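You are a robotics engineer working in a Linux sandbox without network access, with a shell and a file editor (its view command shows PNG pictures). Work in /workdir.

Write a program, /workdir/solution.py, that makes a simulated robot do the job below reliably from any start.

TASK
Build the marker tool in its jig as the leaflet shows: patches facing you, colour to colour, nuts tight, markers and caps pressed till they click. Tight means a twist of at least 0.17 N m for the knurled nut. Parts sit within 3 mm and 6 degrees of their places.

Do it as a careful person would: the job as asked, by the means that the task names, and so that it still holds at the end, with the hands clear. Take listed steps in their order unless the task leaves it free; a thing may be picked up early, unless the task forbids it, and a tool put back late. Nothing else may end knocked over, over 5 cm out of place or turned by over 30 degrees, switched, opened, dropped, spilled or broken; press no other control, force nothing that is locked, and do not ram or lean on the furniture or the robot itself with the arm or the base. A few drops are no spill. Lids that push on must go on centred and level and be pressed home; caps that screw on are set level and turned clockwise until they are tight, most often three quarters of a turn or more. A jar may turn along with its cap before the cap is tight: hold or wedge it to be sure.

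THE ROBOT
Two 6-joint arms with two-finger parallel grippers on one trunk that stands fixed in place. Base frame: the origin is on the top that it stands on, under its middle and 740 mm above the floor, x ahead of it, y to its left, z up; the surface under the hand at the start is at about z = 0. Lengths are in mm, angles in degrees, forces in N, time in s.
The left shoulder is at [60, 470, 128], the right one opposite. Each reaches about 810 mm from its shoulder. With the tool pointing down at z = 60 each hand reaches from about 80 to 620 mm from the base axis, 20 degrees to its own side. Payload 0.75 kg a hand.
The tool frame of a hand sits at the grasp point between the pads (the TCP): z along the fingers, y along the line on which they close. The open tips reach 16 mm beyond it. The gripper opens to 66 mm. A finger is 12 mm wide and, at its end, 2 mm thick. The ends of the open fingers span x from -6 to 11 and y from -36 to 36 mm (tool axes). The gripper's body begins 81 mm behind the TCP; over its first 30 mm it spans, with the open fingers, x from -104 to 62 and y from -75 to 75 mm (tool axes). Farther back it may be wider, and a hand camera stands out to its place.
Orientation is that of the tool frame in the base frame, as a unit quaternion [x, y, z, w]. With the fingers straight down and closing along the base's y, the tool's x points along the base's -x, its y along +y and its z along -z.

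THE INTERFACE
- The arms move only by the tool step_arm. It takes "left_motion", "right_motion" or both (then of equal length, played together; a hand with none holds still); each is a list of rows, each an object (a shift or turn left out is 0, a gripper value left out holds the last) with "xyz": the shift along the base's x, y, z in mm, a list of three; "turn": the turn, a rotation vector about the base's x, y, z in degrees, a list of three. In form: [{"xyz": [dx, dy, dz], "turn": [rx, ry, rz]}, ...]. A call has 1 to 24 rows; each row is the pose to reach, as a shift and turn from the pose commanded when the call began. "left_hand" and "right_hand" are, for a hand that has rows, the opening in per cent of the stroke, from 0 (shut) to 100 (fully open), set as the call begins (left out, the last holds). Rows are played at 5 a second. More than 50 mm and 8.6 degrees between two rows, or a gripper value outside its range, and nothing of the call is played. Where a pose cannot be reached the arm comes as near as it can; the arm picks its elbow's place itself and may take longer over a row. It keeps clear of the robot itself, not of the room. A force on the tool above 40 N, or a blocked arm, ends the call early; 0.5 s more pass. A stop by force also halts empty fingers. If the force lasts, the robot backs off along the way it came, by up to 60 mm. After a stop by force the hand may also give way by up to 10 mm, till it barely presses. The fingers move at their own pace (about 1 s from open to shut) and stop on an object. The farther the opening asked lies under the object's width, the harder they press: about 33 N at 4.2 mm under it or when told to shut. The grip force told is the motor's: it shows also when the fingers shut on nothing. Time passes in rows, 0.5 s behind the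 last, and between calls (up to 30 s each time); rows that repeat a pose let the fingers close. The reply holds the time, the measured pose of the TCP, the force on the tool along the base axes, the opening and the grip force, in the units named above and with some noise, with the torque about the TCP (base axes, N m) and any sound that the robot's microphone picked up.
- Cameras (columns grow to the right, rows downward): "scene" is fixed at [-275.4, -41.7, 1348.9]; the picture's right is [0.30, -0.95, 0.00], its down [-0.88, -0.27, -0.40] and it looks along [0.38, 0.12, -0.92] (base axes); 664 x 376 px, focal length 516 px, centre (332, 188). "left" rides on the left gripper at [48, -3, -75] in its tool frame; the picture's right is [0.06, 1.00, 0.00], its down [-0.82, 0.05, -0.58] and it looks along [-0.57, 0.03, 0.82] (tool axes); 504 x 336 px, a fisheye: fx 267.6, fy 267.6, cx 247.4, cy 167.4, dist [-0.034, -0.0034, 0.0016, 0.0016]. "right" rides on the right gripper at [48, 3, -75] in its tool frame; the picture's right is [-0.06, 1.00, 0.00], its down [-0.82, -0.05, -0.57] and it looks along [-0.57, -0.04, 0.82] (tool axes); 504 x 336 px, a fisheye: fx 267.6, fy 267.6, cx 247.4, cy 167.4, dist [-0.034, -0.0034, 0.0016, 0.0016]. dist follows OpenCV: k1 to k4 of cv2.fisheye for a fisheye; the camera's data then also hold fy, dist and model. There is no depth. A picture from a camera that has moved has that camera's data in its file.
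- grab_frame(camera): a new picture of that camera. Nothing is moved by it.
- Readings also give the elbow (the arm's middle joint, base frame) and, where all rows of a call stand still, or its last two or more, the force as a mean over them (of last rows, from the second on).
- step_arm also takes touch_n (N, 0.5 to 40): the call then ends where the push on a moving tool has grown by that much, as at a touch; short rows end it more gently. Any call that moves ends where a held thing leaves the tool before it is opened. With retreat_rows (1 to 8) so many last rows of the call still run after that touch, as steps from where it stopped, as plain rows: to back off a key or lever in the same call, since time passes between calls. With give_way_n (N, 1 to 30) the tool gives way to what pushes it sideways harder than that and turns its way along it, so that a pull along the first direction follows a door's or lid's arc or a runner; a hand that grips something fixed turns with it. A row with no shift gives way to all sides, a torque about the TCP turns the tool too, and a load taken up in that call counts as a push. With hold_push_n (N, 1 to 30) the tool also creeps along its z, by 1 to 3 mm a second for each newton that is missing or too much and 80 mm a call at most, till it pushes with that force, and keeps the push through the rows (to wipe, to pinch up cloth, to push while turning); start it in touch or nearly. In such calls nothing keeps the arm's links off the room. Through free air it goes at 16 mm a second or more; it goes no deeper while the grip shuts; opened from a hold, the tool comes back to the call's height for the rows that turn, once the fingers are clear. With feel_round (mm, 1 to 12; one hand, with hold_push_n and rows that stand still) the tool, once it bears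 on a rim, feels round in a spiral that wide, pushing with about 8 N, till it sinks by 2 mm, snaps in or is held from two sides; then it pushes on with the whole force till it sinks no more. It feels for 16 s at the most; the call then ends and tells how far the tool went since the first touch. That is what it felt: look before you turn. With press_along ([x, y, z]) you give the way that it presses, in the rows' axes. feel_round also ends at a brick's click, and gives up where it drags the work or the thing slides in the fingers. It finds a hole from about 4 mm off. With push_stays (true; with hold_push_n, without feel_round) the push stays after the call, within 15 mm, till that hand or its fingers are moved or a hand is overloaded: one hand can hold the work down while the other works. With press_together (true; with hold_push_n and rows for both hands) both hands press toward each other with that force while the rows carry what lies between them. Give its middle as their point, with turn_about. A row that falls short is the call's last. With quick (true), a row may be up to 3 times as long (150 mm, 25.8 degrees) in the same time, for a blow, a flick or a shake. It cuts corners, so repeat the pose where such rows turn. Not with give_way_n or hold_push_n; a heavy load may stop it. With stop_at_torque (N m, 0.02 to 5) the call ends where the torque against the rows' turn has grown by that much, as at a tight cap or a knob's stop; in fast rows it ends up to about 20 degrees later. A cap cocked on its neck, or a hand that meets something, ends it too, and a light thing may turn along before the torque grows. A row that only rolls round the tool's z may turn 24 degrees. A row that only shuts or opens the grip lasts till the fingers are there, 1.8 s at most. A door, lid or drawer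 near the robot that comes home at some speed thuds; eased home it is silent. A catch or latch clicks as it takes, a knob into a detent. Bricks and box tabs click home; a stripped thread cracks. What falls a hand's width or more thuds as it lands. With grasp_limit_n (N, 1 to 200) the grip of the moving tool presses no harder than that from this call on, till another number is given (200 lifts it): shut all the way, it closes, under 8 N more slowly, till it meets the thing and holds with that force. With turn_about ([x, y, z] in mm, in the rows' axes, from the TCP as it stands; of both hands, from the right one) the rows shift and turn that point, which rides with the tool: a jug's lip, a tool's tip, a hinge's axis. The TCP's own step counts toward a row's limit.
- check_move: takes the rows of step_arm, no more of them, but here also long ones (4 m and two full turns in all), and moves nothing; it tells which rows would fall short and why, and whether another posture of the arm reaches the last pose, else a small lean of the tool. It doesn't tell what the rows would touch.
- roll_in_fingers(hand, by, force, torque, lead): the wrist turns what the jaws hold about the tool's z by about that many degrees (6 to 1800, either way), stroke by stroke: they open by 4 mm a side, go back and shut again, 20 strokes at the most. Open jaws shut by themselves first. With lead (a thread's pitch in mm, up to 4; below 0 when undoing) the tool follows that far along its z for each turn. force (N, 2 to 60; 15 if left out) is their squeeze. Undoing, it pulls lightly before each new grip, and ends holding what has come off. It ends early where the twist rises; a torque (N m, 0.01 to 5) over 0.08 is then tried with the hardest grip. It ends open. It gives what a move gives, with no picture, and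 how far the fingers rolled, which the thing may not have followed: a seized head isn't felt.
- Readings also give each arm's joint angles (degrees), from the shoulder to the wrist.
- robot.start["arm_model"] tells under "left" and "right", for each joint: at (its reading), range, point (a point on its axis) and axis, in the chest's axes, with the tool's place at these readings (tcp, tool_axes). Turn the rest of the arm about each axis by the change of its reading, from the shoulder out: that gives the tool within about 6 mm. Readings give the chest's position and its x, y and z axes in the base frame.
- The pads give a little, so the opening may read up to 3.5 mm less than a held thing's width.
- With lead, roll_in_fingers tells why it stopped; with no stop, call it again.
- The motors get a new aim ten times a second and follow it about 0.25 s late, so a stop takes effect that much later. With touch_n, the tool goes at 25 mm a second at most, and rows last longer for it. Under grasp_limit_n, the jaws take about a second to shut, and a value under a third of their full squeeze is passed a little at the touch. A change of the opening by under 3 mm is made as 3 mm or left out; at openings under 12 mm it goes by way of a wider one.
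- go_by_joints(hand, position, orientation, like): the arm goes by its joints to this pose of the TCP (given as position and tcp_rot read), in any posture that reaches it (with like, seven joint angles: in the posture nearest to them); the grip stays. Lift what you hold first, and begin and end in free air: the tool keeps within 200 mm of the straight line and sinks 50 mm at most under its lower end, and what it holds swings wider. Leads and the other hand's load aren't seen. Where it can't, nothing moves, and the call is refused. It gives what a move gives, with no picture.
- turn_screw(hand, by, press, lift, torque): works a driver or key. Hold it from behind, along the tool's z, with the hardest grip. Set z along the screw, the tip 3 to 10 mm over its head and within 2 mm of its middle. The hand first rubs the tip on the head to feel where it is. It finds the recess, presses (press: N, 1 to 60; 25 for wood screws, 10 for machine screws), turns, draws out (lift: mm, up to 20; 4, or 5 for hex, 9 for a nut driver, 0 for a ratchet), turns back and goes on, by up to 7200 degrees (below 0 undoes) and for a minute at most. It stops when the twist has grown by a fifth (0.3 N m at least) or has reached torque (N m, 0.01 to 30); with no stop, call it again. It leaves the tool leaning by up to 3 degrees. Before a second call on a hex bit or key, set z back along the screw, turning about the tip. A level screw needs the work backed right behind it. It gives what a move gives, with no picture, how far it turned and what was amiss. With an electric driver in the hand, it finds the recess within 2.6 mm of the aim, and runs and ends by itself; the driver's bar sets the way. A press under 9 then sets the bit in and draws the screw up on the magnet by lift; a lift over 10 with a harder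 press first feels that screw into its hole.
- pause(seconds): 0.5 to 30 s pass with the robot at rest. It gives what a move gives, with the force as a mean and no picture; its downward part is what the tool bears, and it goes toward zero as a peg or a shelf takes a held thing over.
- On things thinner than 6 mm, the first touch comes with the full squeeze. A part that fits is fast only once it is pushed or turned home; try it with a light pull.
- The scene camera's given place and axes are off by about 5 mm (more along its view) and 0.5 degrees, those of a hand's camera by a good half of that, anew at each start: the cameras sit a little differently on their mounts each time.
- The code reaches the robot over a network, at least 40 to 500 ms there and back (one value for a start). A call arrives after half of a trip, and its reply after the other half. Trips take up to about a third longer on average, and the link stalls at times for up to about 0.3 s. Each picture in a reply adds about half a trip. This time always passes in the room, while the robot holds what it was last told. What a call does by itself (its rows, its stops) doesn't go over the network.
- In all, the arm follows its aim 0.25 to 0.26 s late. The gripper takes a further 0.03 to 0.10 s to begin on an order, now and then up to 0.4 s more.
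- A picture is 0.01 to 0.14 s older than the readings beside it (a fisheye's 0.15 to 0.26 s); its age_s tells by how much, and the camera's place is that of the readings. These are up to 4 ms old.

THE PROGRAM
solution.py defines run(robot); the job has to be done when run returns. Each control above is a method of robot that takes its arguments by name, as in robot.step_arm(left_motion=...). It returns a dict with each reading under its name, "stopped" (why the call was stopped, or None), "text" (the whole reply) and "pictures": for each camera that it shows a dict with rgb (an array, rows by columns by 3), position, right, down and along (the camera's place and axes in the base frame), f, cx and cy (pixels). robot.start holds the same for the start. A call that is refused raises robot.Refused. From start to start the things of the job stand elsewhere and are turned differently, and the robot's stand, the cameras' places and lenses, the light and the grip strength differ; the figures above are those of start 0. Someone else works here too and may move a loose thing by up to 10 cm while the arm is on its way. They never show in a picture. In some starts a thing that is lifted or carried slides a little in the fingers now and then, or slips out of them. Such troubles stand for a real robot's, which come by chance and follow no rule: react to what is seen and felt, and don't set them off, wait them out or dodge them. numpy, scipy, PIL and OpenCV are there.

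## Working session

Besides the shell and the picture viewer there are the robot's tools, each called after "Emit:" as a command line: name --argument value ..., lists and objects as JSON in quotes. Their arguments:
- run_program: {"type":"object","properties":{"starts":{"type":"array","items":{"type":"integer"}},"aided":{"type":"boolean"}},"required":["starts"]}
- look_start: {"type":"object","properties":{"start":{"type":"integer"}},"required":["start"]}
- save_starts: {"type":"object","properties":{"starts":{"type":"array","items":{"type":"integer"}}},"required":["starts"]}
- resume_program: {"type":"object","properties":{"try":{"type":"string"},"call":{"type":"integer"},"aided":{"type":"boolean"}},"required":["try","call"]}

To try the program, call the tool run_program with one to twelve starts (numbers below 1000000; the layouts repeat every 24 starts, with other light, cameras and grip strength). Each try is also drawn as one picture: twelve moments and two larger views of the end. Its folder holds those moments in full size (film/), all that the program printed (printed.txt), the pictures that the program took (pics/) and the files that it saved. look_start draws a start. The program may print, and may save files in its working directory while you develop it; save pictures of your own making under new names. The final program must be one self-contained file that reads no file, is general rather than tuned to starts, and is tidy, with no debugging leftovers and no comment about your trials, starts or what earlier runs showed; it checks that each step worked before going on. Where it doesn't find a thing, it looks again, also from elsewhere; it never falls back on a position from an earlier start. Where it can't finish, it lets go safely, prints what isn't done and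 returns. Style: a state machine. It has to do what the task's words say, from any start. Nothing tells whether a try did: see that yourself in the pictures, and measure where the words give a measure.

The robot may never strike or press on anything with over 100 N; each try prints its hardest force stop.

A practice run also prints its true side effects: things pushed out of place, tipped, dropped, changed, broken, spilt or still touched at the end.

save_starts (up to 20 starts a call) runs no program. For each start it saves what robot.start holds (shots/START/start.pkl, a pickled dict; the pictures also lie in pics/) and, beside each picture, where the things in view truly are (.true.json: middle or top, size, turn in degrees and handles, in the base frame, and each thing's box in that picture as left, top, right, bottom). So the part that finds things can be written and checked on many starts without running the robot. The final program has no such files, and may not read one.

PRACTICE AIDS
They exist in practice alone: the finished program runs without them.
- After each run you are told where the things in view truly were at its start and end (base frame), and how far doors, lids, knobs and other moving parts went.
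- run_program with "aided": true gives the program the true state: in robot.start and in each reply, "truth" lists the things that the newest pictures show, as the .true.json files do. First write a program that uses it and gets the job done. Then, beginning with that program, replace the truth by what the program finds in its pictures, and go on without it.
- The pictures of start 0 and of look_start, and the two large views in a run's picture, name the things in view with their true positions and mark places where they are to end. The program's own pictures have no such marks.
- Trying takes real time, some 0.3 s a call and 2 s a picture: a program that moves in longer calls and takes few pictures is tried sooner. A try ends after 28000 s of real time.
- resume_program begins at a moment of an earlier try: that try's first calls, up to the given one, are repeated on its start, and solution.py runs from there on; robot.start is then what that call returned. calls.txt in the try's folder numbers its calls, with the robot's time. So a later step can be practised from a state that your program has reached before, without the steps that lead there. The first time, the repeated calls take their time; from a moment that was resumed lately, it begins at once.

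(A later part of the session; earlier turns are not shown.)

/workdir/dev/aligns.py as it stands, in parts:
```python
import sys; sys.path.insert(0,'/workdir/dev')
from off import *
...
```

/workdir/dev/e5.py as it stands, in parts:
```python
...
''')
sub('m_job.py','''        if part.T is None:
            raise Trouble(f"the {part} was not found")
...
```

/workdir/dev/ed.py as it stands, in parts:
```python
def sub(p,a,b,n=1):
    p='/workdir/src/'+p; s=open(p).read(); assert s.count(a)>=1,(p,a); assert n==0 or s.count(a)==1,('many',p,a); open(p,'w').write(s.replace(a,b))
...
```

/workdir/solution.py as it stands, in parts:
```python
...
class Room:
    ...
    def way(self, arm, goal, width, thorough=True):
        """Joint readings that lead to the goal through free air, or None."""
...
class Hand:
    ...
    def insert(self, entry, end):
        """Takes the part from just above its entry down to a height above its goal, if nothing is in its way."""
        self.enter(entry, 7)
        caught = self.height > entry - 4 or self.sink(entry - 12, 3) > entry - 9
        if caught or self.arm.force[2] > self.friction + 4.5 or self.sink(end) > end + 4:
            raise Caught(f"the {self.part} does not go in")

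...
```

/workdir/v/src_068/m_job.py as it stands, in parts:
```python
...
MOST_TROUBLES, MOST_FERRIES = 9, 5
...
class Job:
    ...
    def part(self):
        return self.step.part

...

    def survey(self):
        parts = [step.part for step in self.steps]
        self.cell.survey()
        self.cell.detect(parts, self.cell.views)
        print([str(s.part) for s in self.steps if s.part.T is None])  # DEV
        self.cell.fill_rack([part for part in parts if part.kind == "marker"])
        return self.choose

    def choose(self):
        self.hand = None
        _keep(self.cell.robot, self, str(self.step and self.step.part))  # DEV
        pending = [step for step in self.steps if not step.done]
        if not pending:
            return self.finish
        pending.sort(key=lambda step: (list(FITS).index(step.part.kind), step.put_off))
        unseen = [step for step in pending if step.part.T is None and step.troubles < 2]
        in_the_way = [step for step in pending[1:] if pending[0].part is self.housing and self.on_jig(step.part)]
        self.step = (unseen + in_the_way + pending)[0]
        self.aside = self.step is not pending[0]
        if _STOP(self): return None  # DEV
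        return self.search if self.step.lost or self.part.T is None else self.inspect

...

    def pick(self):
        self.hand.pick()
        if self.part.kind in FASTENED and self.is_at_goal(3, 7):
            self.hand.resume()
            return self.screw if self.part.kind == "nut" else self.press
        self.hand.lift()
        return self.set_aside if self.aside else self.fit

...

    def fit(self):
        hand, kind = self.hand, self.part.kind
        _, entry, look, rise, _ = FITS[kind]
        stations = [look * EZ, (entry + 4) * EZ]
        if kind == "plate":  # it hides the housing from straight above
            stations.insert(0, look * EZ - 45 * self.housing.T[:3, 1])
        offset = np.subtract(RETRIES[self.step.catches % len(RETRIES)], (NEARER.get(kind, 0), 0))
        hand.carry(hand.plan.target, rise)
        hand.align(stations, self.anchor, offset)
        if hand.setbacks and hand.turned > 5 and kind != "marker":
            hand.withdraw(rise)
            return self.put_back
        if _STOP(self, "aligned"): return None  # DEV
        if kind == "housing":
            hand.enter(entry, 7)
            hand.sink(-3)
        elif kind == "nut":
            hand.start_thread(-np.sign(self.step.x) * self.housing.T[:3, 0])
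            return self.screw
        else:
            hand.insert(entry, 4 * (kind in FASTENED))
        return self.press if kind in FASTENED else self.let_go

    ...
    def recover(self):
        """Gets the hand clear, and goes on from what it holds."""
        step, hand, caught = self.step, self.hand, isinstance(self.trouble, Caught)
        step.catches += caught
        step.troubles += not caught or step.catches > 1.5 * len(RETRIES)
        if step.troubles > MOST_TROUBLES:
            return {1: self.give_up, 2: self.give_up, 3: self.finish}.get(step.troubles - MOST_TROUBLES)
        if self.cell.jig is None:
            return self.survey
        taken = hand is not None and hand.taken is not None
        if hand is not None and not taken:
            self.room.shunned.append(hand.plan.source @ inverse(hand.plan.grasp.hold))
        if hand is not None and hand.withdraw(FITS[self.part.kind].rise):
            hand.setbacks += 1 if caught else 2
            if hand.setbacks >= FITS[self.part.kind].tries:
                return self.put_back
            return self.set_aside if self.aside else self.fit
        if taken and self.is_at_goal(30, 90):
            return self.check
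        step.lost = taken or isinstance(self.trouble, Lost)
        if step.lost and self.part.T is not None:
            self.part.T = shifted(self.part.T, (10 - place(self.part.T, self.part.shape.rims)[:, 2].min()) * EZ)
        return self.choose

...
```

Emit:
run_program --starts '[288,290,292,294,296,298,300,302,303,305,307,310]'

```text
start 288: the program ran to its end; ended at 1486 s after 828 calls; force stops 0; side effects: none; picture: runs/068_start288/film.png
truly, at the start (base frame, mm): tool housing middle [371.0, 185.0, 49.0], turned -38.0 degrees; retaining plate middle [347.0, 407.0, 21.0], turned -103.0 degrees; coil spring middle [459.0, 439.0, 15.0], turned 84.0 degrees; orange plunger middle [114.0, 226.0, 25.0], turned -125.0 degrees; coil spring middle [138.0, 169.0, 15.0], turned 105.0 degrees; purple plunger middle [80.0, 184.0, 25.0], turned 4.0 degrees; coil spring middle [437.0, 308.0, 15.0], turned 117.0 degrees; teal plunger middle [196.0, 422.0, 25.0], turned -100.0 degrees; orange marker middle [393.0, -56.0, 69.0], turned 83.0 degrees; orange marker cap middle [153.0, 15.0, 8.0], turned 56.0 degrees; purple marker middle [386.0, -107.0, 69.0], turned 83.0 degrees; purple marker cap middle [212.0, 181.0, 18.0], turned -14.0 degrees; teal marker middle [399.0, -4.0, 69.0], turned 83.0 degrees; teal marker cap middle [62.0, -86.0, 8.0], turned -103.0 degrees; knurled nut middle [238.0, -160.0, 8.0], turned -166.0 degrees; knurled nut middle [366.0, -189.0, 8.0], turned -94.0 degrees
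truly, at the end (base frame, mm): tool housing middle [220.0, 164.0, 59.0], turned -90.0 degrees; retaining plate middle [220.0, 164.0, 95.0], turned 90.0 degrees; orange plunger middle [220.0, 195.0, 81.0], turned -125.0 degrees; purple plunger middle [220.0, 164.0, 81.0], turned 33.0 degrees; teal plunger middle [220.0, 134.0, 81.0], turned -165.0 degrees; orange marker middle [220.0, 195.0, 127.0], turned 31.0 degrees; orange marker cap middle [220.0, 195.0, 175.0], turned 60.0 degrees; purple marker middle [220.0, 165.0, 127.0], turned -14.0 degrees; purple marker cap middle [220.0, 165.0, 175.0], turned -1.0 degrees; teal marker middle [220.0, 134.0, 127.0], turned 75.0 degrees; teal marker cap middle [220.0, 134.0, 175.0], turned 30.0 degrees; knurled nut middle [220.0, 99.0, 108.0], turned 128.0 degrees; knurled nut middle [220.0, 231.0, 108.0], turned -81.0 degrees; contour slice middle [275.0, -360.0, 31.0], turned -91.0 degrees; contour slice middle [385.0, -360.0, 43.0], turned -89.0 degrees; peg board middle [317.0, 413.0, 10.0], turned -103.0 degrees
trouble: the left arm was stopped: stopped in row 6 (left hand): the held thing left the tool; the commanded pose is now the measured one
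trouble: the spring does not go in
trouble: the purple marker is not where it was
trouble: the purple cap does not go in
the marker tool is built
real 1553 s cpu 200 s

start 290: the program ran to its end; ended at 1223 s after 727 calls; force stops 0; side effects: none; picture: runs/068_start290/film.png
truly, at the start (base frame, mm): tool housing middle [402.0, 161.0, 49.0], turned 169.0 degrees; retaining plate middle [393.0, 430.0, 21.0], turned -67.0 degrees; coil spring middle [171.0, 155.0, 15.0], turned 155.0 degrees; orange plunger middle [528.0, 539.0, 25.0], turned 155.0 degrees; coil spring middle [173.0, 358.0, 15.0], turned 122.0 degrees; purple plunger middle [120.0, 267.0, 25.0], turned 130.0 degrees; coil spring middle [516.0, 466.0, 15.0], turned 14.0 degrees; teal plunger middle [439.0, 243.0, 25.0], turned -77.0 degrees; orange marker middle [405.0, -19.0, 69.0], turned 96.0 degrees; orange marker cap middle [258.0, -62.0, 8.0], turned 118.0 degrees; purple marker middle [411.0, -70.0, 69.0], turned 96.0 degrees; purple marker cap middle [308.0, 66.0, 8.0], turned -36.0 degrees; teal marker middle [399.0, 33.0, 69.0], turned 96.0 degrees; teal marker cap middle [105.0, 3.0, 8.0], turned 72.0 degrees; knurled nut middle [204.0, 58.0, 8.0], turned -116.0 degrees; knurled nut middle [430.0, -145.0, 8.0], turned 127.0 degrees
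truly, at the end (base frame, mm): tool housing middle [270.0, 215.0, 59.0], turned -90.0 degrees; retaining plate middle [270.0, 214.0, 95.0], turned -90.0 degrees; orange plunger middle [270.0, 244.0, 81.0], turned 66.0 degrees; purple plunger middle [270.0, 214.0, 81.0], turned 116.0 degrees; teal plunger middle [271.0, 185.0, 81.0], turned -137.0 degrees; orange marker middle [270.0, 244.0, 127.0], turned 75.0 degrees; orange marker cap middle [270.0, 244.0, 175.0], turned 57.0 degrees; purple marker middle [270.0, 214.0, 127.0], turned 60.0 degrees; purple marker cap middle [270.0, 214.0, 175.0], turned 151.0 degrees; teal marker middle [271.0, 185.0, 127.0], turned 89.0 degrees; teal marker cap middle [271.0, 185.0, 175.0], turned -138.0 degrees; knurled nut middle [270.0, 149.0, 108.0], turned -135.0 degrees; knurled nut middle [270.0, 281.0, 108.0], turned -91.0 degrees; peg board middle [365.0, 418.0, 10.0], turned -67.0 degrees; clamp bar middle [368.0, -541.0, 8.0], turned -91.0 degrees; contour slice middle [325.0, -310.0, 31.0], turned -91.0 degrees
trouble: the spring does not go in
trouble: the teal plunger does not go in
the marker tool is built
real 1381 s cpu 179 s

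start 292: the program ran to its end; ended at 1507 s after 794 calls; force stops 0; side effects: none; picture: runs/068_start292/film.png
truly, at the start (base frame, mm): tool housing middle [109.0, 228.0, 49.0], turned 86.0 degrees; retaining plate middle [305.0, 416.0, 21.0], turned -101.0 degrees; coil spring middle [396.0, 266.0, 15.0], turned 88.0 degrees; orange plunger middle [178.0, 40.0, 25.0], turned 145.0 degrees; coil spring middle [258.0, 173.0, 25.0], turned -133.0 degrees; purple plunger middle [347.0, 94.0, 25.0], turned 100.0 degrees; coil spring middle [40.0, 265.0, 15.0], turned 154.0 degrees; teal plunger middle [398.0, 179.0, 25.0], turned -136.0 degrees; orange marker middle [253.0, -139.0, 69.0], turned 85.0 degrees; orange marker cap middle [369.0, -83.0, 8.0], turned 59.0 degrees; purple marker middle [249.0, -191.0, 69.0], turned 85.0 degrees; purple marker cap middle [301.0, -153.0, 8.0], turned -28.0 degrees; teal marker middle [258.0, -88.0, 69.0], turned 85.0 degrees; teal marker cap middle [506.0, -104.0, 8.0], turned -175.0 degrees; knurled nut middle [293.0, 257.0, 8.0], turned 59.0 degrees; knurled nut middle [108.0, 17.0, 8.0], turned 75.0 degrees
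truly, at the end (base frame, mm): tool housing middle [220.0, 164.0, 59.0], turned -90.0 degrees; retaining plate middle [220.0, 165.0, 95.0], turned 90.0 degrees; orange plunger middle [220.0, 195.0, 81.0], turned 149.0 degrees; purple plunger middle [220.0, 165.0, 81.0], turned 55.0 degrees; teal plunger middle [220.0, 135.0, 81.0], turned 165.0 degrees; orange marker middle [220.0, 195.0, 127.0], turned 29.0 degrees; orange marker cap middle [220.0, 195.0, 175.0], turned 70.0 degrees; purple marker middle [220.0, 165.0, 127.0], turned 1.0 degrees; purple marker cap middle [220.0, 165.0, 175.0], turned 120.0 degrees; teal marker middle [220.0, 135.0, 127.0], turned 91.0 degrees; teal marker cap middle [220.0, 135.0, 175.0], turned 60.0 degrees; knurled nut middle [220.0, 99.0, 108.0], turned -46.0 degrees; knurled nut middle [220.0, 231.0, 108.0], turned 2.0 degrees; contour slice middle [275.0, -360.0, 31.0], turned -91.0 degrees; peg board middle [275.0, 422.0, 10.0], turned -101.0 degrees; contour slice middle [385.0, -360.0, 43.0], turned -89.0 degrees
trouble: the spring does not go in
trouble: the teal cap is not where it was thought to be
trouble: the teal cap lies the other way round
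trouble: the purple cap does not go in
trouble: the purple cap does not go in
trouble: the purple cap does not go in
the marker tool is built
real 1546 s cpu 192 s

start 294: the program ran to its end; ended at 1654 s after 827 calls; force stops 0; side effects: none; picture: runs/068_start294/film.png
truly, at the start (base frame, mm): tool housing middle [389.0, 203.0, 49.0], turned 162.0 degrees; retaining plate middle [346.0, 455.0, 21.0], turned -90.0 degrees; coil spring middle [456.0, 532.0, 15.0], turned 92.0 degrees; orange plunger middle [415.0, 63.0, 25.0], turned 130.0 degrees; coil spring middle [348.0, 305.0, 15.0], turned -84.0 degrees; purple plunger middle [506.0, 502.0, 25.0], turned -117.0 degrees; coil spring middle [147.0, 342.0, 15.0], turned -1.0 degrees; teal plunger middle [430.0, 430.0, 25.0], turned -66.0 degrees; orange marker middle [407.0, -69.0, 69.0], turned 104.0 degrees; orange marker cap middle [231.0, 2.0, 8.0], turned -98.0 degrees; purple marker middle [420.0, -119.0, 69.0], turned 104.0 degrees; purple marker cap middle [166.0, -75.0, 8.0], turned 23.0 degrees; teal marker middle [395.0, -19.0, 69.0], turned 104.0 degrees; teal marker cap middle [72.0, 124.0, 8.0], turned -125.0 degrees; knurled nut middle [174.0, 210.0, 8.0], turned -11.0 degrees; knurled nut middle [149.0, 99.0, 8.0], turned 35.0 degrees
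truly, at the end (base frame, mm): tool housing middle [270.0, 215.0, 59.0], turned -90.0 degrees; retaining plate middle [271.0, 214.0, 95.0], turned -90.0 degrees; orange plunger middle [271.0, 244.0, 81.0], turned -13.0 degrees; purple plunger middle [270.0, 215.0, 81.0], turned 162.0 degrees; teal plunger middle [270.0, 184.0, 81.0], turned -158.0 degrees; orange marker middle [271.0, 244.0, 127.0], turned 105.0 degrees; orange marker cap middle [271.0, 244.0, 175.0], turned 106.0 degrees; purple marker middle [270.0, 215.0, 127.0], turned -14.0 degrees; purple marker cap middle [270.0, 215.0, 175.0], turned 75.0 degrees; teal marker middle [270.0, 184.0, 127.0], turned 105.0 degrees; teal marker cap middle [270.0, 184.0, 175.0], turned -155.0 degrees; knurled nut middle [270.0, 149.0, 108.0], turned -93.0 degrees; knurled nut middle [270.0, 281.0, 108.0], turned 31.0 degrees; peg board middle [315.0, 455.0, 10.0], turned -90.0 degrees; clamp bar middle [368.0, -541.0, 8.0], turned -91.0 degrees; contour slice middle [325.0, -310.0, 31.0], turned -91.0 degrees
trouble: the left arm was stopped: stopped in row 6 (left hand): the held thing left the tool; the commanded pose is now the measured one
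trouble: the purple marker does not go in
trouble: the purple marker does not go in
trouble: the purple marker does not go in
trouble: the purple marker does not go in
trouble: the purple marker does not go in
trouble: the purple marker does not go in
trouble: the purple marker does not go in
trouble: the orange cap does not go in
the marker tool is built
real 1581 s cpu 189 s

start 296: the program ran to its end; ended at 1396 s after 857 calls; force stops 0; side effects: none; picture: runs/068_start296/film.png
truly, at the start (base frame, mm): tool housing middle [373.0, 94.0, 49.0], turned -21.0 degrees; retaining plate middle [260.0, 454.0, 21.0], turned -62.0 degrees; coil spring middle [289.0, 303.0, 15.0], turned 97.0 degrees; orange plunger middle [493.0, 127.0, 25.0], turned 153.0 degrees; coil spring middle [272.0, 200.0, 25.0], turned -87.0 degrees; purple plunger middle [492.0, 317.0, 25.0], turned -1.0 degrees; coil spring middle [226.0, 222.0, 25.0], turned -5.0 degrees; teal plunger middle [415.0, 359.0, 25.0], turned -27.0 degrees; orange marker middle [383.0, -86.0, 69.0], turned 75.0 degrees; orange marker cap middle [181.0, 12.0, 8.0], turned 176.0 degrees; purple marker middle [370.0, -136.0, 69.0], turned 75.0 degrees; purple marker cap middle [470.0, 205.0, 8.0], turned 144.0 degrees; teal marker middle [397.0, -36.0, 69.0], turned 75.0 degrees; teal marker cap middle [451.0, -27.0, 8.0], turned -25.0 degrees; knurled nut middle [197.0, 144.0, 8.0], turned -77.0 degrees; knurled nut middle [129.0, 124.0, 8.0], turned -96.0 degrees
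truly, at the end (base frame, mm): tool housing middle [270.0, 165.0, 59.0], turned -90.0 degrees; retaining plate middle [270.0, 165.0, 95.0], turned -90.0 degrees; orange plunger middle [270.0, 194.0, 81.0], turned -163.0 degrees; purple plunger middle [270.0, 165.0, 81.0], turned -4.0 degrees; teal plunger middle [270.0, 135.0, 81.0], turned -105.0 degrees; orange marker middle [270.0, 194.0, 127.0], turned 45.0 degrees; orange marker cap middle [270.0, 194.0, 175.0], turned 91.0 degrees; purple marker middle [270.0, 165.0, 127.0], turned 31.0 degrees; purple marker cap middle [270.0, 165.0, 175.0], turned 91.0 degrees; teal marker middle [270.0, 135.0, 127.0], turned 75.0 degrees; teal marker cap middle [270.0, 135.0, 175.0], turned 152.0 degrees; knurled nut middle [270.0, 99.0, 108.0], turned -50.0 degrees; knurled nut middle [270.0, 231.0, 108.0], turned -137.0 degrees; contour slice middle [325.0, -360.0, 31.0], turned -91.0 degrees; peg board middle [233.0, 439.0, 10.0], turned -62.0 degrees; thumb nut middle [235.0, -350.0, 8.0], turned 90.0 degrees
trouble: the spring does not go in
trouble: the spring does not go in
the marker tool is built
real 1526 s cpu 207 s

start 298: the program ran to its end; ended at 1341 s after 706 calls; force stops 0; side effects: none; picture: runs/068_start298/film.png
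truly, at the start (base frame, mm): tool housing middle [129.0, 220.0, 49.0], turned 85.0 degrees; retaining plate middle [253.0, 444.0, 21.0], turned -64.0 degrees; coil spring middle [463.0, 528.0, 15.0], turned -76.0 degrees; orange plunger middle [361.0, 69.0, 25.0], turned -170.0 degrees; coil spring middle [388.0, 306.0, 15.0], turned 165.0 degrees; purple plunger middle [380.0, 250.0, 25.0], turned 37.0 degrees; coil spring middle [255.0, 196.0, 25.0], turned 168.0 degrees; teal plunger middle [408.0, 486.0, 25.0], turned -169.0 degrees; orange marker middle [433.0, -61.0, 69.0], turned 91.0 degrees; orange marker cap middle [236.0, -225.0, 8.0], turned 179.0 degrees; purple marker middle [434.0, -113.0, 69.0], turned 91.0 degrees; purple marker cap middle [300.0, 5.0, 8.0], turned -165.0 degrees; teal marker middle [432.0, -9.0, 69.0], turned 91.0 degrees; teal marker cap middle [234.0, -33.0, 8.0], turned 142.0 degrees; knurled nut middle [394.0, 118.0, 8.0], turned 76.0 degrees; knurled nut middle [116.0, -82.0, 8.0], turned 159.0 degrees
truly, at the end (base frame, mm): tool housing middle [270.0, 165.0, 59.0], turned -90.0 degrees; retaining plate middle [271.0, 166.0, 95.0], turned -90.0 degrees; orange plunger middle [270.0, 195.0, 81.0], turned 113.0 degrees; purple plunger middle [270.0, 165.0, 81.0], turned -21.0 degrees; teal plunger middle [271.0, 135.0, 81.0], turned 133.0 degrees; orange marker middle [270.0, 195.0, 127.0], turned 62.0 degrees; orange marker cap middle [270.0, 195.0, 175.0], turned 75.0 degrees; purple marker middle [270.0, 165.0, 127.0], turned 1.0 degrees; purple marker cap middle [270.0, 165.0, 175.0], turned 76.0 degrees; teal marker middle [271.0, 135.0, 127.0], turned 90.0 degrees; teal marker cap middle [271.0, 135.0, 175.0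], turned -151.0 degrees; knurled nut middle [270.0, 231.0, 108.0], turned 3.0 degrees; knurled nut middle [270.0, 99.0, 108.0], turned 76.0 degrees; contour slice middle [325.0, -360.0, 31.0], turned -91.0 degrees; peg board middle [225.0, 430.0, 10.0], turned -64.0 degrees; thumb nut middle [235.0, -350.0, 8.0], turned 90.0 degrees
trouble: the spring is not where it was
the marker tool is built
real 1420 s cpu 179 s

start 300: the program ran to its end; ended at 1785 s after 900 calls; force stops 0; side effects: none; picture: runs/068_start300/film.png
truly, at the start (base frame, mm): tool housing middle [334.0, 108.0, 49.0], turned -87.0 degrees; retaining plate middle [251.0, 372.0, 21.0], turned -95.0 degrees; coil spring middle [181.0, 501.0, 15.0], turned -14.0 degrees; orange plunger middle [416.0, 8.0, 25.0], turned -58.0 degrees; coil spring middle [228.0, 206.0, 25.0], turned -110.0 degrees; purple plunger middle [374.0, 276.0, 25.0], turned 12.0 degrees; coil spring middle [314.0, 228.0, 15.0], turned -117.0 degrees; teal plunger middle [388.0, 552.0, 25.0], turned -152.0 degrees; orange marker middle [324.0, -116.0, 69.0], turned 93.0 degrees; orange marker cap middle [298.0, -175.0, 16.0], turned -88.0 degrees; purple marker middle [326.0, -168.0, 69.0], turned 93.0 degrees; purple marker cap middle [417.0, 80.0, 8.0], turned 29.0 degrees; teal marker middle [321.0, -64.0, 69.0], turned 93.0 degrees; teal marker cap middle [117.0, -127.0, 8.0], turned 169.0 degrees; knurled nut middle [430.0, -106.0, 8.0], turned 143.0 degrees; knurled nut middle [489.0, -152.0, 8.0], turned -85.0 degrees
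truly, at the end (base frame, mm): tool housing middle [219.0, 165.0, 59.0], turned -90.0 degrees; retaining plate middle [220.0, 165.0, 95.0], turned -90.0 degrees; orange plunger middle [219.0, 194.0, 81.0], turned -102.0 degrees; purple plunger middle [219.0, 165.0, 81.0], turned -42.0 degrees; teal plunger middle [219.0, 135.0, 81.0], turned 175.0 degrees; orange marker middle [219.0, 194.0, 127.0], turned 45.0 degrees; orange marker cap middle [219.0, 194.0, 175.0], turned 74.0 degrees; purple marker middle [219.0, 165.0, 127.0], turned -15.0 degrees; purple marker cap middle [219.0, 165.0, 175.0], turned 90.0 degrees; teal marker middle [219.0, 135.0, 127.0], turned 91.0 degrees; teal marker cap middle [219.0, 135.0, 175.0], turned 0.0 degrees; knurled nut middle [219.0, 231.0, 108.0], turned 87.0 degrees; knurled nut middle [219.0, 99.0, 108.0], turned -153.0 degrees; contour slice middle [275.0, -360.0, 31.0], turned -91.0 degrees; contour slice middle [385.0, -360.0, 43.0], turned -89.0 degrees; peg board middle [220.0, 375.0, 10.0], turned -95.0 degrees
trouble: the spring is not where it was thought to be
trouble: the teal plunger does not go in
trouble: the purple cap does not go in
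trouble: the purple cap does not go in
the marker tool is built
real 1684 s cpu 233 s

start 302: the program ran to its end; ended at 1828 s after 869 calls; force stops 0; side effects: none; picture: runs/068_start302/film.png
truly, at the start (base frame, mm): tool housing middle [141.0, 165.0, 49.0], turned -83.0 degrees; retaining plate middle [365.0, 463.0, 21.0], turned -86.0 degrees; coil spring middle [473.0, 418.0, 15.0], turned -120.0 degrees; orange plunger middle [345.0, 146.0, 25.0], turned -173.0 degrees; coil spring middle [121.0, 363.0, 15.0], turned -3.0 degrees; purple plunger middle [336.0, 269.0, 25.0], turned 151.0 degrees; coil spring middle [114.0, 281.0, 15.0], turned 100.0 degrees; teal plunger middle [400.0, 217.0, 25.0], turned 85.0 degrees; orange marker middle [371.0, -74.0, 69.0], turned 101.0 degrees; orange marker cap middle [40.0, 93.0, 8.0], turned 167.0 degrees; purple marker middle [380.0, -125.0, 69.0], turned 101.0 degrees; purple marker cap middle [457.0, 310.0, 8.0], turned -148.0 degrees; teal marker middle [361.0, -23.0, 69.0], turned 101.0 degrees; teal marker cap middle [461.0, -16.0, 8.0], turned 140.0 degrees; knurled nut middle [577.0, -105.0, 8.0], turned 70.0 degrees; knurled nut middle [332.0, 55.0, 8.0], turned -145.0 degrees
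truly, at the end (base frame, mm): tool housing middle [270.0, 215.0, 59.0], turned -90.0 degrees; retaining plate middle [270.0, 214.0, 95.0], turned -90.0 degrees; orange plunger middle [271.0, 245.0, 81.0], turned 73.0 degrees; purple plunger middle [270.0, 215.0, 81.0], turned 45.0 degrees; teal plunger middle [271.0, 185.0, 81.0], turned 23.0 degrees; orange marker middle [271.0, 245.0, 127.0], turned 106.0 degrees; orange marker cap middle [271.0, 245.0, 175.0], turned 137.0 degrees; purple marker middle [270.0, 215.0, 127.0], turned -7.0 degrees; purple marker cap middle [270.0, 215.0, 175.0], turned 73.0 degrees; teal marker middle [271.0, 185.0, 127.0], turned 90.0 degrees; teal marker cap middle [271.0, 185.0, 175.0], turned -136.0 degrees; knurled nut middle [270.0, 149.0, 108.0], turned 79.0 degrees; knurled nut middle [270.0, 281.0, 108.0], turned 36.0 degrees; peg board middle [334.0, 461.0, 10.0], turned -86.0 degrees; clamp bar middle [368.0, -541.0, 8.0], turned -91.0 degrees; contour slice middle [325.0, -310.0, 31.0], turned -91.0 degrees
trouble: the spring is not where it was
trouble: the spring does not go in
trouble: the spring is not where it was thought to be
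trouble: the spring is not where it was thought to be
trouble: the spring is not where it was thought to be
the marker tool is built
real 1697 s cpu 234 s

start 303: the program ran to its end; ended at 1396 s after 783 calls; force stops 0; side effects: none; picture: runs/068_start303/film.png
truly, at the start (base frame, mm): tool housing middle [360.0, 184.0, 49.0], turned 143.0 degrees; retaining plate middle [325.0, 445.0, 21.0], turned -96.0 degrees; coil spring middle [221.0, 246.0, 25.0], turned 15.0 degrees; orange plunger middle [148.0, 331.0, 25.0], turned -38.0 degrees; coil spring middle [223.0, 578.0, 15.0], turned -171.0 degrees; purple plunger middle [408.0, 444.0, 25.0], turned 81.0 degrees; coil spring middle [89.0, 243.0, 15.0], turned 27.0 degrees; teal plunger middle [64.0, 316.0, 25.0], turned 123.0 degrees; orange marker middle [374.0, -57.0, 69.0], turned 101.0 degrees; orange marker cap middle [170.0, 11.0, 8.0], turned -69.0 degrees; purple marker middle [383.0, -108.0, 69.0], turned 101.0 degrees; purple marker cap middle [196.0, -62.0, 8.0], turned -106.0 degrees; teal marker middle [364.0, -5.0, 69.0], turned 101.0 degrees; teal marker cap middle [91.0, 148.0, 8.0], turned 12.0 degrees; knurled nut middle [466.0, -69.0, 8.0], turned -67.0 degrees; knurled nut middle [93.0, -89.0, 8.0], turned 54.0 degrees
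truly, at the end (base frame, mm): tool housing middle [220.0, 215.0, 59.0], turned -90.0 degrees; retaining plate middle [220.0, 214.0, 95.0], turned 89.0 degrees; orange plunger middle [220.0, 244.0, 81.0], turned -111.0 degrees; purple plunger middle [220.0, 214.0, 81.0], turned -23.0 degrees; teal plunger middle [221.0, 185.0, 81.0], turned 122.0 degrees; orange marker middle [220.0, 244.0, 127.0], turned 76.0 degrees; orange marker cap middle [220.0, 244.0, 175.0], turned 49.0 degrees; purple marker middle [221.0, 214.0, 127.0], turned 2.0 degrees; purple marker cap middle [221.0, 214.0, 175.0], turned 151.0 degrees; teal marker middle [221.0, 185.0, 127.0], turned 105.0 degrees; teal marker cap middle [221.0, 185.0, 175.0], turned -180.0 degrees; knurled nut middle [220.0, 149.0, 108.0], turned -168.0 degrees; knurled nut middle [220.0, 281.0, 108.0], turned -42.0 degrees; peg board middle [295.0, 448.0, 10.0], turned -96.0 degrees; clamp bar middle [318.0, -541.0, 8.0], turned -91.0 degrees; clamp bar middle [366.0, -549.0, 8.0], turned -89.0 degrees
trouble: the purple cap is not where it was thought to be
the marker tool is built
real 1484 s cpu 190 s

start 305: the program ran to its end; ended at 1611 s after 903 calls; force stops 0; side effects: none; picture: runs/068_start305/film.png
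truly, at the start (base frame, mm): tool housing middle [441.0, 215.0, 49.0], turned -120.0 degrees; retaining plate middle [373.0, 469.0, 21.0], turned -93.0 degrees; coil spring middle [321.0, 592.0, 10.0], turned 171.0 degrees; orange plunger middle [197.0, 368.0, 25.0], turned 25.0 degrees; coil spring middle [236.0, 223.0, 25.0], turned 85.0 degrees; purple plunger middle [452.0, 434.0, 25.0], turned -41.0 degrees; coil spring middle [173.0, 258.0, 15.0], turned 54.0 degrees; teal plunger middle [328.0, 310.0, 25.0], turned -48.0 degrees; orange marker middle [395.0, -30.0, 69.0], turned 90.0 degrees; orange marker cap middle [113.0, 174.0, 8.0], turned -47.0 degrees; purple marker middle [395.0, -82.0, 69.0], turned 90.0 degrees; purple marker cap middle [394.0, -153.0, 8.0], turned 32.0 degrees; teal marker middle [395.0, 22.0, 69.0], turned 90.0 degrees; teal marker cap middle [363.0, 140.0, 8.0], turned 42.0 degrees; knurled nut middle [213.0, -65.0, 8.0], turned -39.0 degrees; knurled nut middle [260.0, 73.0, 8.0], turned -75.0 degrees
truly, at the end (base frame, mm): tool housing middle [270.0, 215.0, 59.0], turned -90.0 degrees; retaining plate middle [270.0, 216.0, 95.0], turned 90.0 degrees; orange plunger middle [270.0, 245.0, 81.0], turned -33.0 degrees; purple plunger middle [270.0, 215.0, 81.0], turned -134.0 degrees; teal plunger middle [270.0, 184.0, 81.0], turned -140.0 degrees; orange marker middle [270.0, 245.0, 127.0], turned 76.0 degrees; orange marker cap middle [270.0, 245.0, 175.0], turned 41.0 degrees; purple marker middle [270.0, 215.0, 127.0], turned 44.0 degrees; purple marker cap middle [270.0, 215.0, 175.0], turned 120.0 degrees; teal marker middle [270.0, 184.0, 127.0], turned 89.0 degrees; teal marker cap middle [270.0, 184.0, 175.0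], turned 179.0 degrees; knurled nut middle [270.0, 149.0, 108.0], turned -137.0 degrees; knurled nut middle [270.0, 281.0, 108.0], turned -133.0 degrees; peg board middle [342.0, 470.0, 10.0], turned -93.0 degrees; clamp bar middle [368.0, -541.0, 8.0], turned -91.0 degrees; contour slice middle [325.0, -310.0, 31.0], turned -91.0 degrees
trouble: the spring does not go in
trouble: the spring does not go in
trouble: the spring is not where it was thought to be
trouble: the orange cap does not go in
trouble: the orange cap does not go in
trouble: the orange cap does not go in
trouble: the orange cap does not go in
the marker tool is built
real 1629 s cpu 205 s

start 307: the program ran to its end; ended at 1439 s after 846 calls; force stops 0; side effects: none; picture: runs/068_start307/film.png
truly, at the start (base frame, mm): tool housing middle [368.0, 206.0, 49.0], turned -38.0 degrees; retaining plate middle [312.0, 497.0, 21.0], turned -88.0 degrees; coil spring middle [193.0, 495.0, 10.0], turned 87.0 degrees; orange plunger middle [157.0, 275.0, 25.0], turned 104.0 degrees; coil spring middle [417.0, 457.0, 15.0], turned 174.0 degrees; purple plunger middle [372.0, 315.0, 25.0], turned -138.0 degrees; coil spring middle [492.0, 497.0, 15.0], turned -133.0 degrees; teal plunger middle [182.0, 417.0, 25.0], turned 27.0 degrees; orange marker middle [418.0, -76.0, 69.0], turned 74.0 degrees; orange marker cap middle [372.0, 76.0, 8.0], turned -20.0 degrees; purple marker middle [404.0, -126.0, 69.0], turned 74.0 degrees; purple marker cap middle [107.0, 155.0, 8.0], turned -159.0 degrees; teal marker middle [433.0, -26.0, 69.0], turned 74.0 degrees; teal marker cap middle [165.0, 100.0, 8.0], turned -32.0 degrees; knurled nut middle [229.0, -99.0, 8.0], turned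 116.0 degrees; knurled nut middle [247.0, -46.0, 8.0], turned -99.0 degrees
truly, at the end (base frame, mm): tool housing middle [270.0, 215.0, 59.0], turned -90.0 degrees; retaining plate middle [271.0, 215.0, 95.0], turned -90.0 degrees; orange plunger middle [271.0, 244.0, 81.0], turned 77.0 degrees; purple plunger middle [271.0, 215.0, 81.0], turned 151.0 degrees; teal plunger middle [270.0, 185.0, 81.0], turned -48.0 degrees; orange marker middle [271.0, 244.0, 127.0], turned 75.0 degrees; orange marker cap middle [271.0, 244.0, 175.0], turned 121.0 degrees; purple marker middle [271.0, 215.0, 127.0], turned -15.0 degrees; purple marker cap middle [271.0, 215.0, 175.0], turned 74.0 degrees; teal marker middle [270.0, 185.0, 127.0], turned 60.0 degrees; teal marker cap middle [270.0, 185.0, 175.0], turned -147.0 degrees; knurled nut middle [270.0, 149.0, 108.0], turned 43.0 degrees; knurled nut middle [270.0, 281.0, 108.0], turned -89.0 degrees; peg board middle [281.0, 495.0, 10.0], turned -88.0 degrees; clamp bar middle [368.0, -541.0, 8.0], turned -91.0 degrees; contour slice middle [325.0, -310.0, 31.0], turned -91.0 degrees
trouble: the spring does not go in
trouble: the spring does not go in
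trouble: the nut is not where it was
trouble: the nut does not go onto its stud
the marker tool is built
real 1548 s cpu 205 s

start 310: the program ran to its end; ended at 1519 s after 902 calls; force stops 0; side effects: none; picture: runs/068_start310/film.png
truly, at the start (base frame, mm): tool housing middle [371.0, 208.0, 49.0], turned -88.0 degrees; retaining plate middle [322.0, 403.0, 21.0], turned -89.0 degrees; coil spring middle [422.0, 334.0, 15.0], turned 19.0 degrees; orange plunger middle [276.0, 225.0, 25.0], turned 26.0 degrees; coil spring middle [195.0, 489.0, 15.0], turned -79.0 degrees; purple plunger middle [456.0, 501.0, 25.0], turned -38.0 degrees; coil spring middle [252.0, 270.0, 25.0], turned 74.0 degrees; teal plunger middle [388.0, 500.0, 25.0], turned 39.0 degrees; orange marker middle [350.0, -77.0, 69.0], turned 94.0 degrees; orange marker cap middle [106.0, 143.0, 8.0], turned -136.0 degrees; purple marker middle [354.0, -129.0, 69.0], turned 94.0 degrees; purple marker cap middle [223.0, -48.0, 8.0], turned -49.0 degrees; teal marker middle [347.0, -25.0, 69.0], turned 94.0 degrees; teal marker cap middle [225.0, 137.0, 18.0], turned -42.0 degrees; knurled nut middle [392.0, 55.0, 8.0], turned -93.0 degrees; knurled nut middle [191.0, -98.0, 8.0], turned 98.0 degrees
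truly, at the end (base frame, mm): tool housing middle [220.0, 165.0, 59.0], turned -90.0 degrees; retaining plate middle [220.0, 164.0, 95.0], turned -91.0 degrees; orange plunger middle [220.0, 194.0, 81.0], turned -64.0 degrees; purple plunger middle [220.0, 165.0, 81.0], turned -51.0 degrees; teal plunger middle [220.0, 134.0, 81.0], turned 14.0 degrees; orange marker middle [220.0, 194.0, 127.0], turned 31.0 degrees; orange marker cap middle [220.0, 194.0, 175.0], turned 107.0 degrees; purple marker middle [220.0, 165.0, 127.0], turned 16.0 degrees; purple marker cap middle [220.0, 165.0, 175.0], turned 61.0 degrees; teal marker middle [220.0, 134.0, 127.0], turned 91.0 degrees; teal marker cap middle [220.0, 134.0, 175.0], turned 135.0 degrees; knurled nut middle [220.0, 99.0, 108.0], turned 137.0 degrees; knurled nut middle [220.0, 231.0, 108.0], turned -45.0 degrees; peg board middle [291.0, 403.0, 10.0], turned -89.0 degrees; contour slice middle [275.0, -360.0, 31.0], turned -91.0 degrees; contour slice middle [385.0, -360.0, 43.0], turned -89.0 degrees
trouble: the nut is not where it was
trouble: the nut does not go onto its stud
trouble: the nut does not go onto its stud
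trouble: the nut does not go onto its stud
trouble: the orange cap is not where it was thought to be
trouble: the orange cap does not go in
the marker tool is built
real 1609 s cpu 198 s
```

```bash
cd /workdir; for r in runs/068*; do echo $r; grep -E "tighten" $r/dev.txt | cut -c1-170; echo "snaps $(grep -c 'HEARD.*snap' $r/dev.txt) other: $(grep HEARD $r/dev.txt | grep -v snap | sort | uniq -c | tr '\n' ';') glints: $(grep glints $r/dev.txt | tr '\n' ' ')"; done
```

```text
runs/068_start288
  tighten [0.06 0.   0.02 0.12 0.26 0.28 0.39] 0.31 21.3
  tighten [ 0.17  0.14  0.15  0.04 -0.03 -0.06  0.15  0.26  0.33  0.39] 0.33 21.3
snaps 6 other:  glints:   glints True   glints True   glints True 
runs/068_start290
  tighten [0.28 0.29 0.32] 0.3 22.0
  tighten [0.24 0.23 0.16 0.11 0.08 0.06 0.   0.09 0.25 0.36 0.34] 0.32 21.5
snaps 6 other:  glints:   glints True   glints True   glints True 
runs/068_start292
  tighten [ 0.13  0.13  0.15  0.06 -0.01  0.05  0.05  0.16  0.24  0.32  0.35] 0.3 21.4
  tighten [ 0.11  0.04 -0.03 -0.04  0.01  0.21  0.29  0.33  0.34] 0.32 21.4
snaps 6 other:  glints:   glints True   glints True   glints True 
runs/068_start294
  tighten [0.15 0.3  0.32 0.39] 0.34 21.2
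  tighten [0.32 0.29 0.26] 0.29 22.8
snaps 6 other:  glints:   glints True   glints True   glints True 
runs/068_start296
  tighten [ 0.27  0.24  0.19  0.17  0.07  0.04  0.04 -0.09 -0.08  0.16  0.32  0.37] 0.28 21.4
  tighten [0.21 0.15 0.09 0.06 0.01 0.07 0.13 0.28 0.38 0.39] 0.35 21.4
snaps 6 other:  glints:   glints True   glints True   glints True 
runs/068_start298
  tighten [0.27 0.33 0.31] 0.3 22.7
  tighten [0.28 0.33 0.35] 0.32 22.7
snaps 6 other:  glints:   glints True   glints True   glints True 
runs/068_start300
  tighten [ 0.2   0.19  0.11  0.14  0.01 -0.03  0.1   0.18  0.29  0.3   0.48] 0.36 21.2
  tighten [ 0.24  0.28  0.16  0.16  0.15  0.07  0.01 -0.03  0.15  0.27  0.36  0.42] 0.35 21.2
snaps 6 other:  glints:   glints True   glints True   glints True 
runs/068_start302
  tighten [0.17 0.27 0.32 0.36] 0.32 21.6
  tighten [0.26 0.3  0.33] 0.3 22.4
snaps 6 other:  glints:   glints False   glints False   glints False 
runs/068_start303
  tighten [0.31 0.26 0.26 0.2  0.2  0.16 0.14] 0.28 22.8
  tighten [0.09 0.23 0.27 0.27 0.31] 0.28 21.7
snaps 6 other:  glints:   glints True   glints True   glints True 
runs/068_start305
  tighten [0.23 0.33 0.35] 0.3 22.4
  tighten [ 0.18  0.19  0.18  0.13  0.06  0.01  0.   -0.01  0.11  0.28  0.31  0.36] 0.32 21.6
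snaps 6 other:  glints:   glints True   glints True   glints True 
runs/068_start307
  tighten [0.27 0.36 0.33] 0.32 22.3
  tighten [ 0.22  0.23  0.15  0.09  0.09  0.07  0.05 -0.05  0.12  0.28  0.39  0.42] 0.36 21.6
snaps 6 other:  glints:   glints True   glints True   glints True 
runs/068_start310
  tighten [0.18 0.19 0.08 0.17 0.1  0.01 0.04 0.19 0.38 0.38] 0.32 21.4
  tighten [0.01 0.01 0.06 0.24 0.29 0.33] 0.29 21.1
snaps 6 other:  glints:   glints False   glints False   glints False 
```

View /workdir/runs/068_start294/film.png

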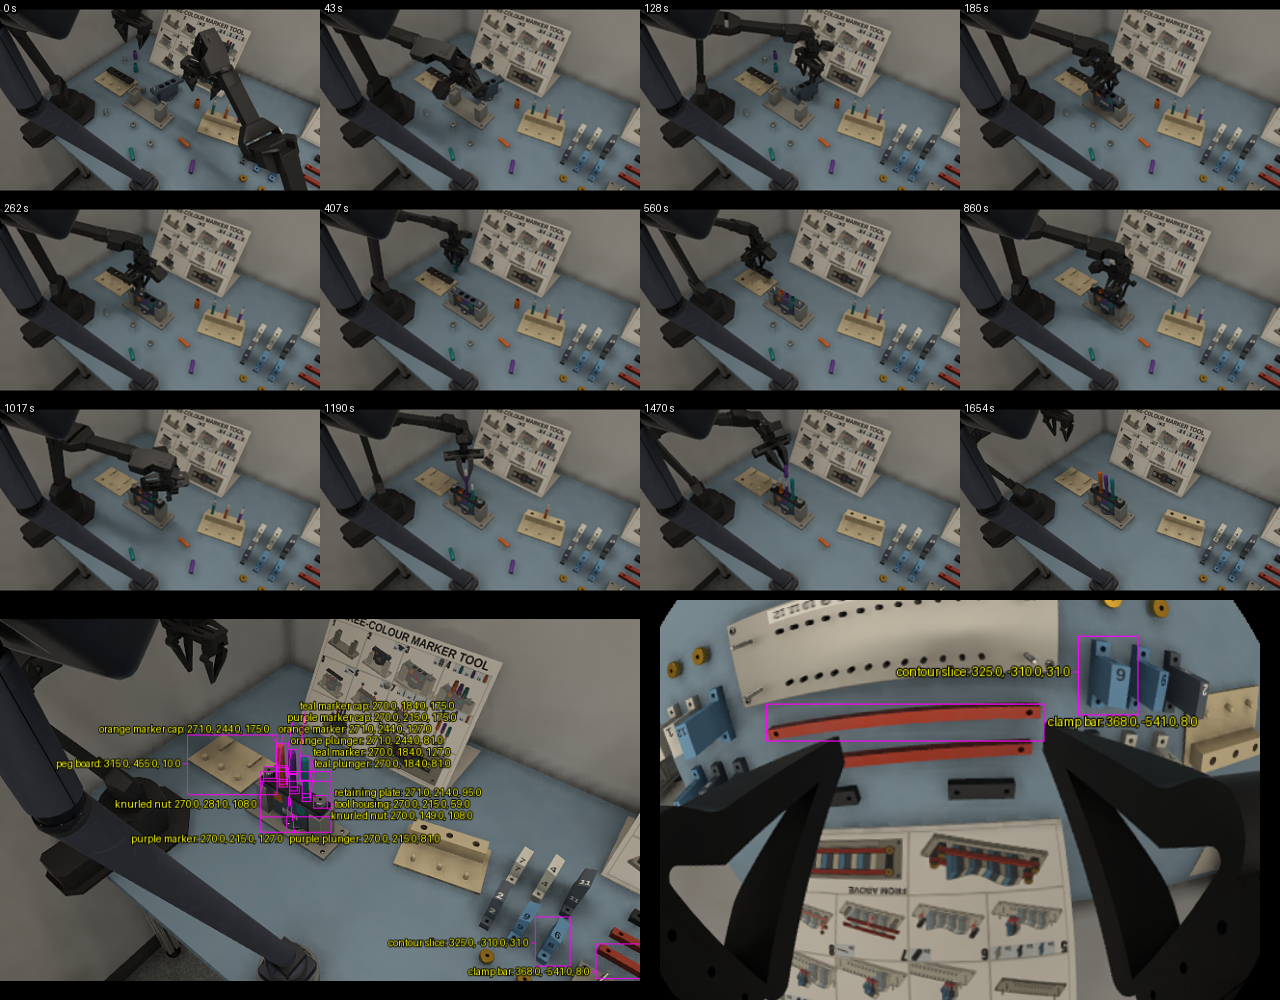

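```bash
cd /workdir; cat > /tmp/t2.py <<'E'
import sys; sys.path.insert(0,'/workdir/dev')
from ed import *
sub('m_job.py','''        if step.troubles > MOST_TROUBLES:
            return {1: self.give_up, 2: self.give_up, 3: self.finish}.get(step.troubles - MOST_TROUBLES)
''','''        if step.troubles > MOST_TROUBLES:  # giving up can go wrong too; then less is tried each time
            endings = (self.give_up, self.give_up, self.finish, None)
            return endings[min(step.troubles - MOST_TROUBLES - 1, 3)]
''')
sub('m_job.py','''    def survey(self):
        parts =''','''    def survey(self):
        """Finds the jig, the racks and the parts."""
        parts =''')
sub('m_job.py','''    def choose(self):
''','''    def choose(self):
        """Takes up the next step in the leaflet's order, after parts that are unseen or lie in the housing's way."""
''')
sub('m_job.py','''    def fit(self):
''','''    def fit(self):
        """Lines the part up with its place and brings it in."""
''')
sub('m_job.py','''    def pick(self):
''','''    def pick(self):
        """Grips the part. One that is in its place but not yet fast is worked on from there."""
''')
E
python3 /tmp/t2.py; python3 dev/final.py; python3 /tmp/unused.py solution.py; grep -n "DEV\|_keep\|_STOP\|_tb\|print(\|open(\|pickle\|truth" solution.py; echo ---; grep -n "#" solution.py | grep -v "# ---" | cut -c1-150; sed -n 1,22p solution.py; cp solution.py v/final_069.py; cp -r src v/src_069
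```

```text
2605 lines
2351:                print(f"trouble: {trouble}")
2356:        print("not done: " + ", ".join(undone) if undone else "the marker tool is built")
---
24:# Lengths are in mm and angles in degrees; a pose is a 4 x 4 matrix.
231:# How far each joint trails its aim: an offset, its sag for 100 mm of its load's lever, its friction, and
232:# the friction's growth with that lever. The values are refined as the arm moves.
237:GIVE = np.array([0.3, 0.3, 0.13, 0.3, 0.15, 3.5])  # degrees for each N m
238:BEARING = 13.0  # N upward, more than the joints' friction feigns
239:SCATTER = 0.08  # degrees by which a joint that is driven is apt to miss
731:# The hand, in the tool's axes. A finger's sections: z, x from, x to, inner face, outer face.
919:STRAYS = 43.0  # the height up to which a loose part may be anywhere
959:        self.cramped = False  # whether grasps may be planned without a margin
960:        self.shunned = []  # poses of the tool at which work has failed
1172:# Colours are log(R / G), log(B / G), counted from a neutral grey.
1592:# For each kind: its width in the fingers, the height of the grasp and that of the fingertips
1593:# when the tool is upright, and how far it is lifted to come free.
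1829:# Place of the tool, heading of the camera, lean and its heading.
2015:# Twists in N m as they are read; the wrist's own friction takes about 0.06 of them.
2034:        self.friction = 0.0  # the upward force that is read while the hand sinks freely
2105:            if self.part.kind == "spring":  # it shows far better against some grounds than others
2152:        if self.height > entry + 7:  # far off its line, so soon it is tried from another side
2192:        self.spin(7.5, forth, back)  # so that a thread that has taken after all does not lift the housing
2301:# For each kind: its height in the housing when let go; how far above that it enters, is first looked at and is
2302:# carried; and how often it is tried in one grip.
2315:# Where a part is tried after it has caught, along the line of sight and across it.
2318:NEARER = {"spring": 0.3, "plunger": 0.3}  # how much nearer to the camera a bore is aimed at than it is seen
2350:            except (Trouble, self.cell.robot.Refused, ValueError, cv2.error) as trouble:  # poor views can break a fit
2483:        self.hand.setbacks = -2  # so that, should this fail, it is tried at its place again
2492:        if kind == "plate":  # it hides the housing from straight above
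2571:        if step.troubles > MOST_TROUBLES:  # giving up can go wrong too; then less is tried each time
"""Builds the marker tool in its jig.

Both hands first look over the bench. Their pictures calibrate the arms and give the places of the jig and the parts.
The left arm then fits the parts in the leaflet's order: housing, springs, plungers, plate, nuts, markers, caps.
A part that it cannot reach or fit as it lies is first set down elsewhere. Each part is measured in the fingers, lined
up with its place by sight, and checked there; one that is not where it should be is looked for and taken again.

The state machine is the class Job, at the end.
"""

import collections
import copy
import itertools
import math

import cv2
import numpy as np
from scipy.optimize import minimize
from scipy.spatial.transform import Rotation

cv2.setNumThreads(1)
```

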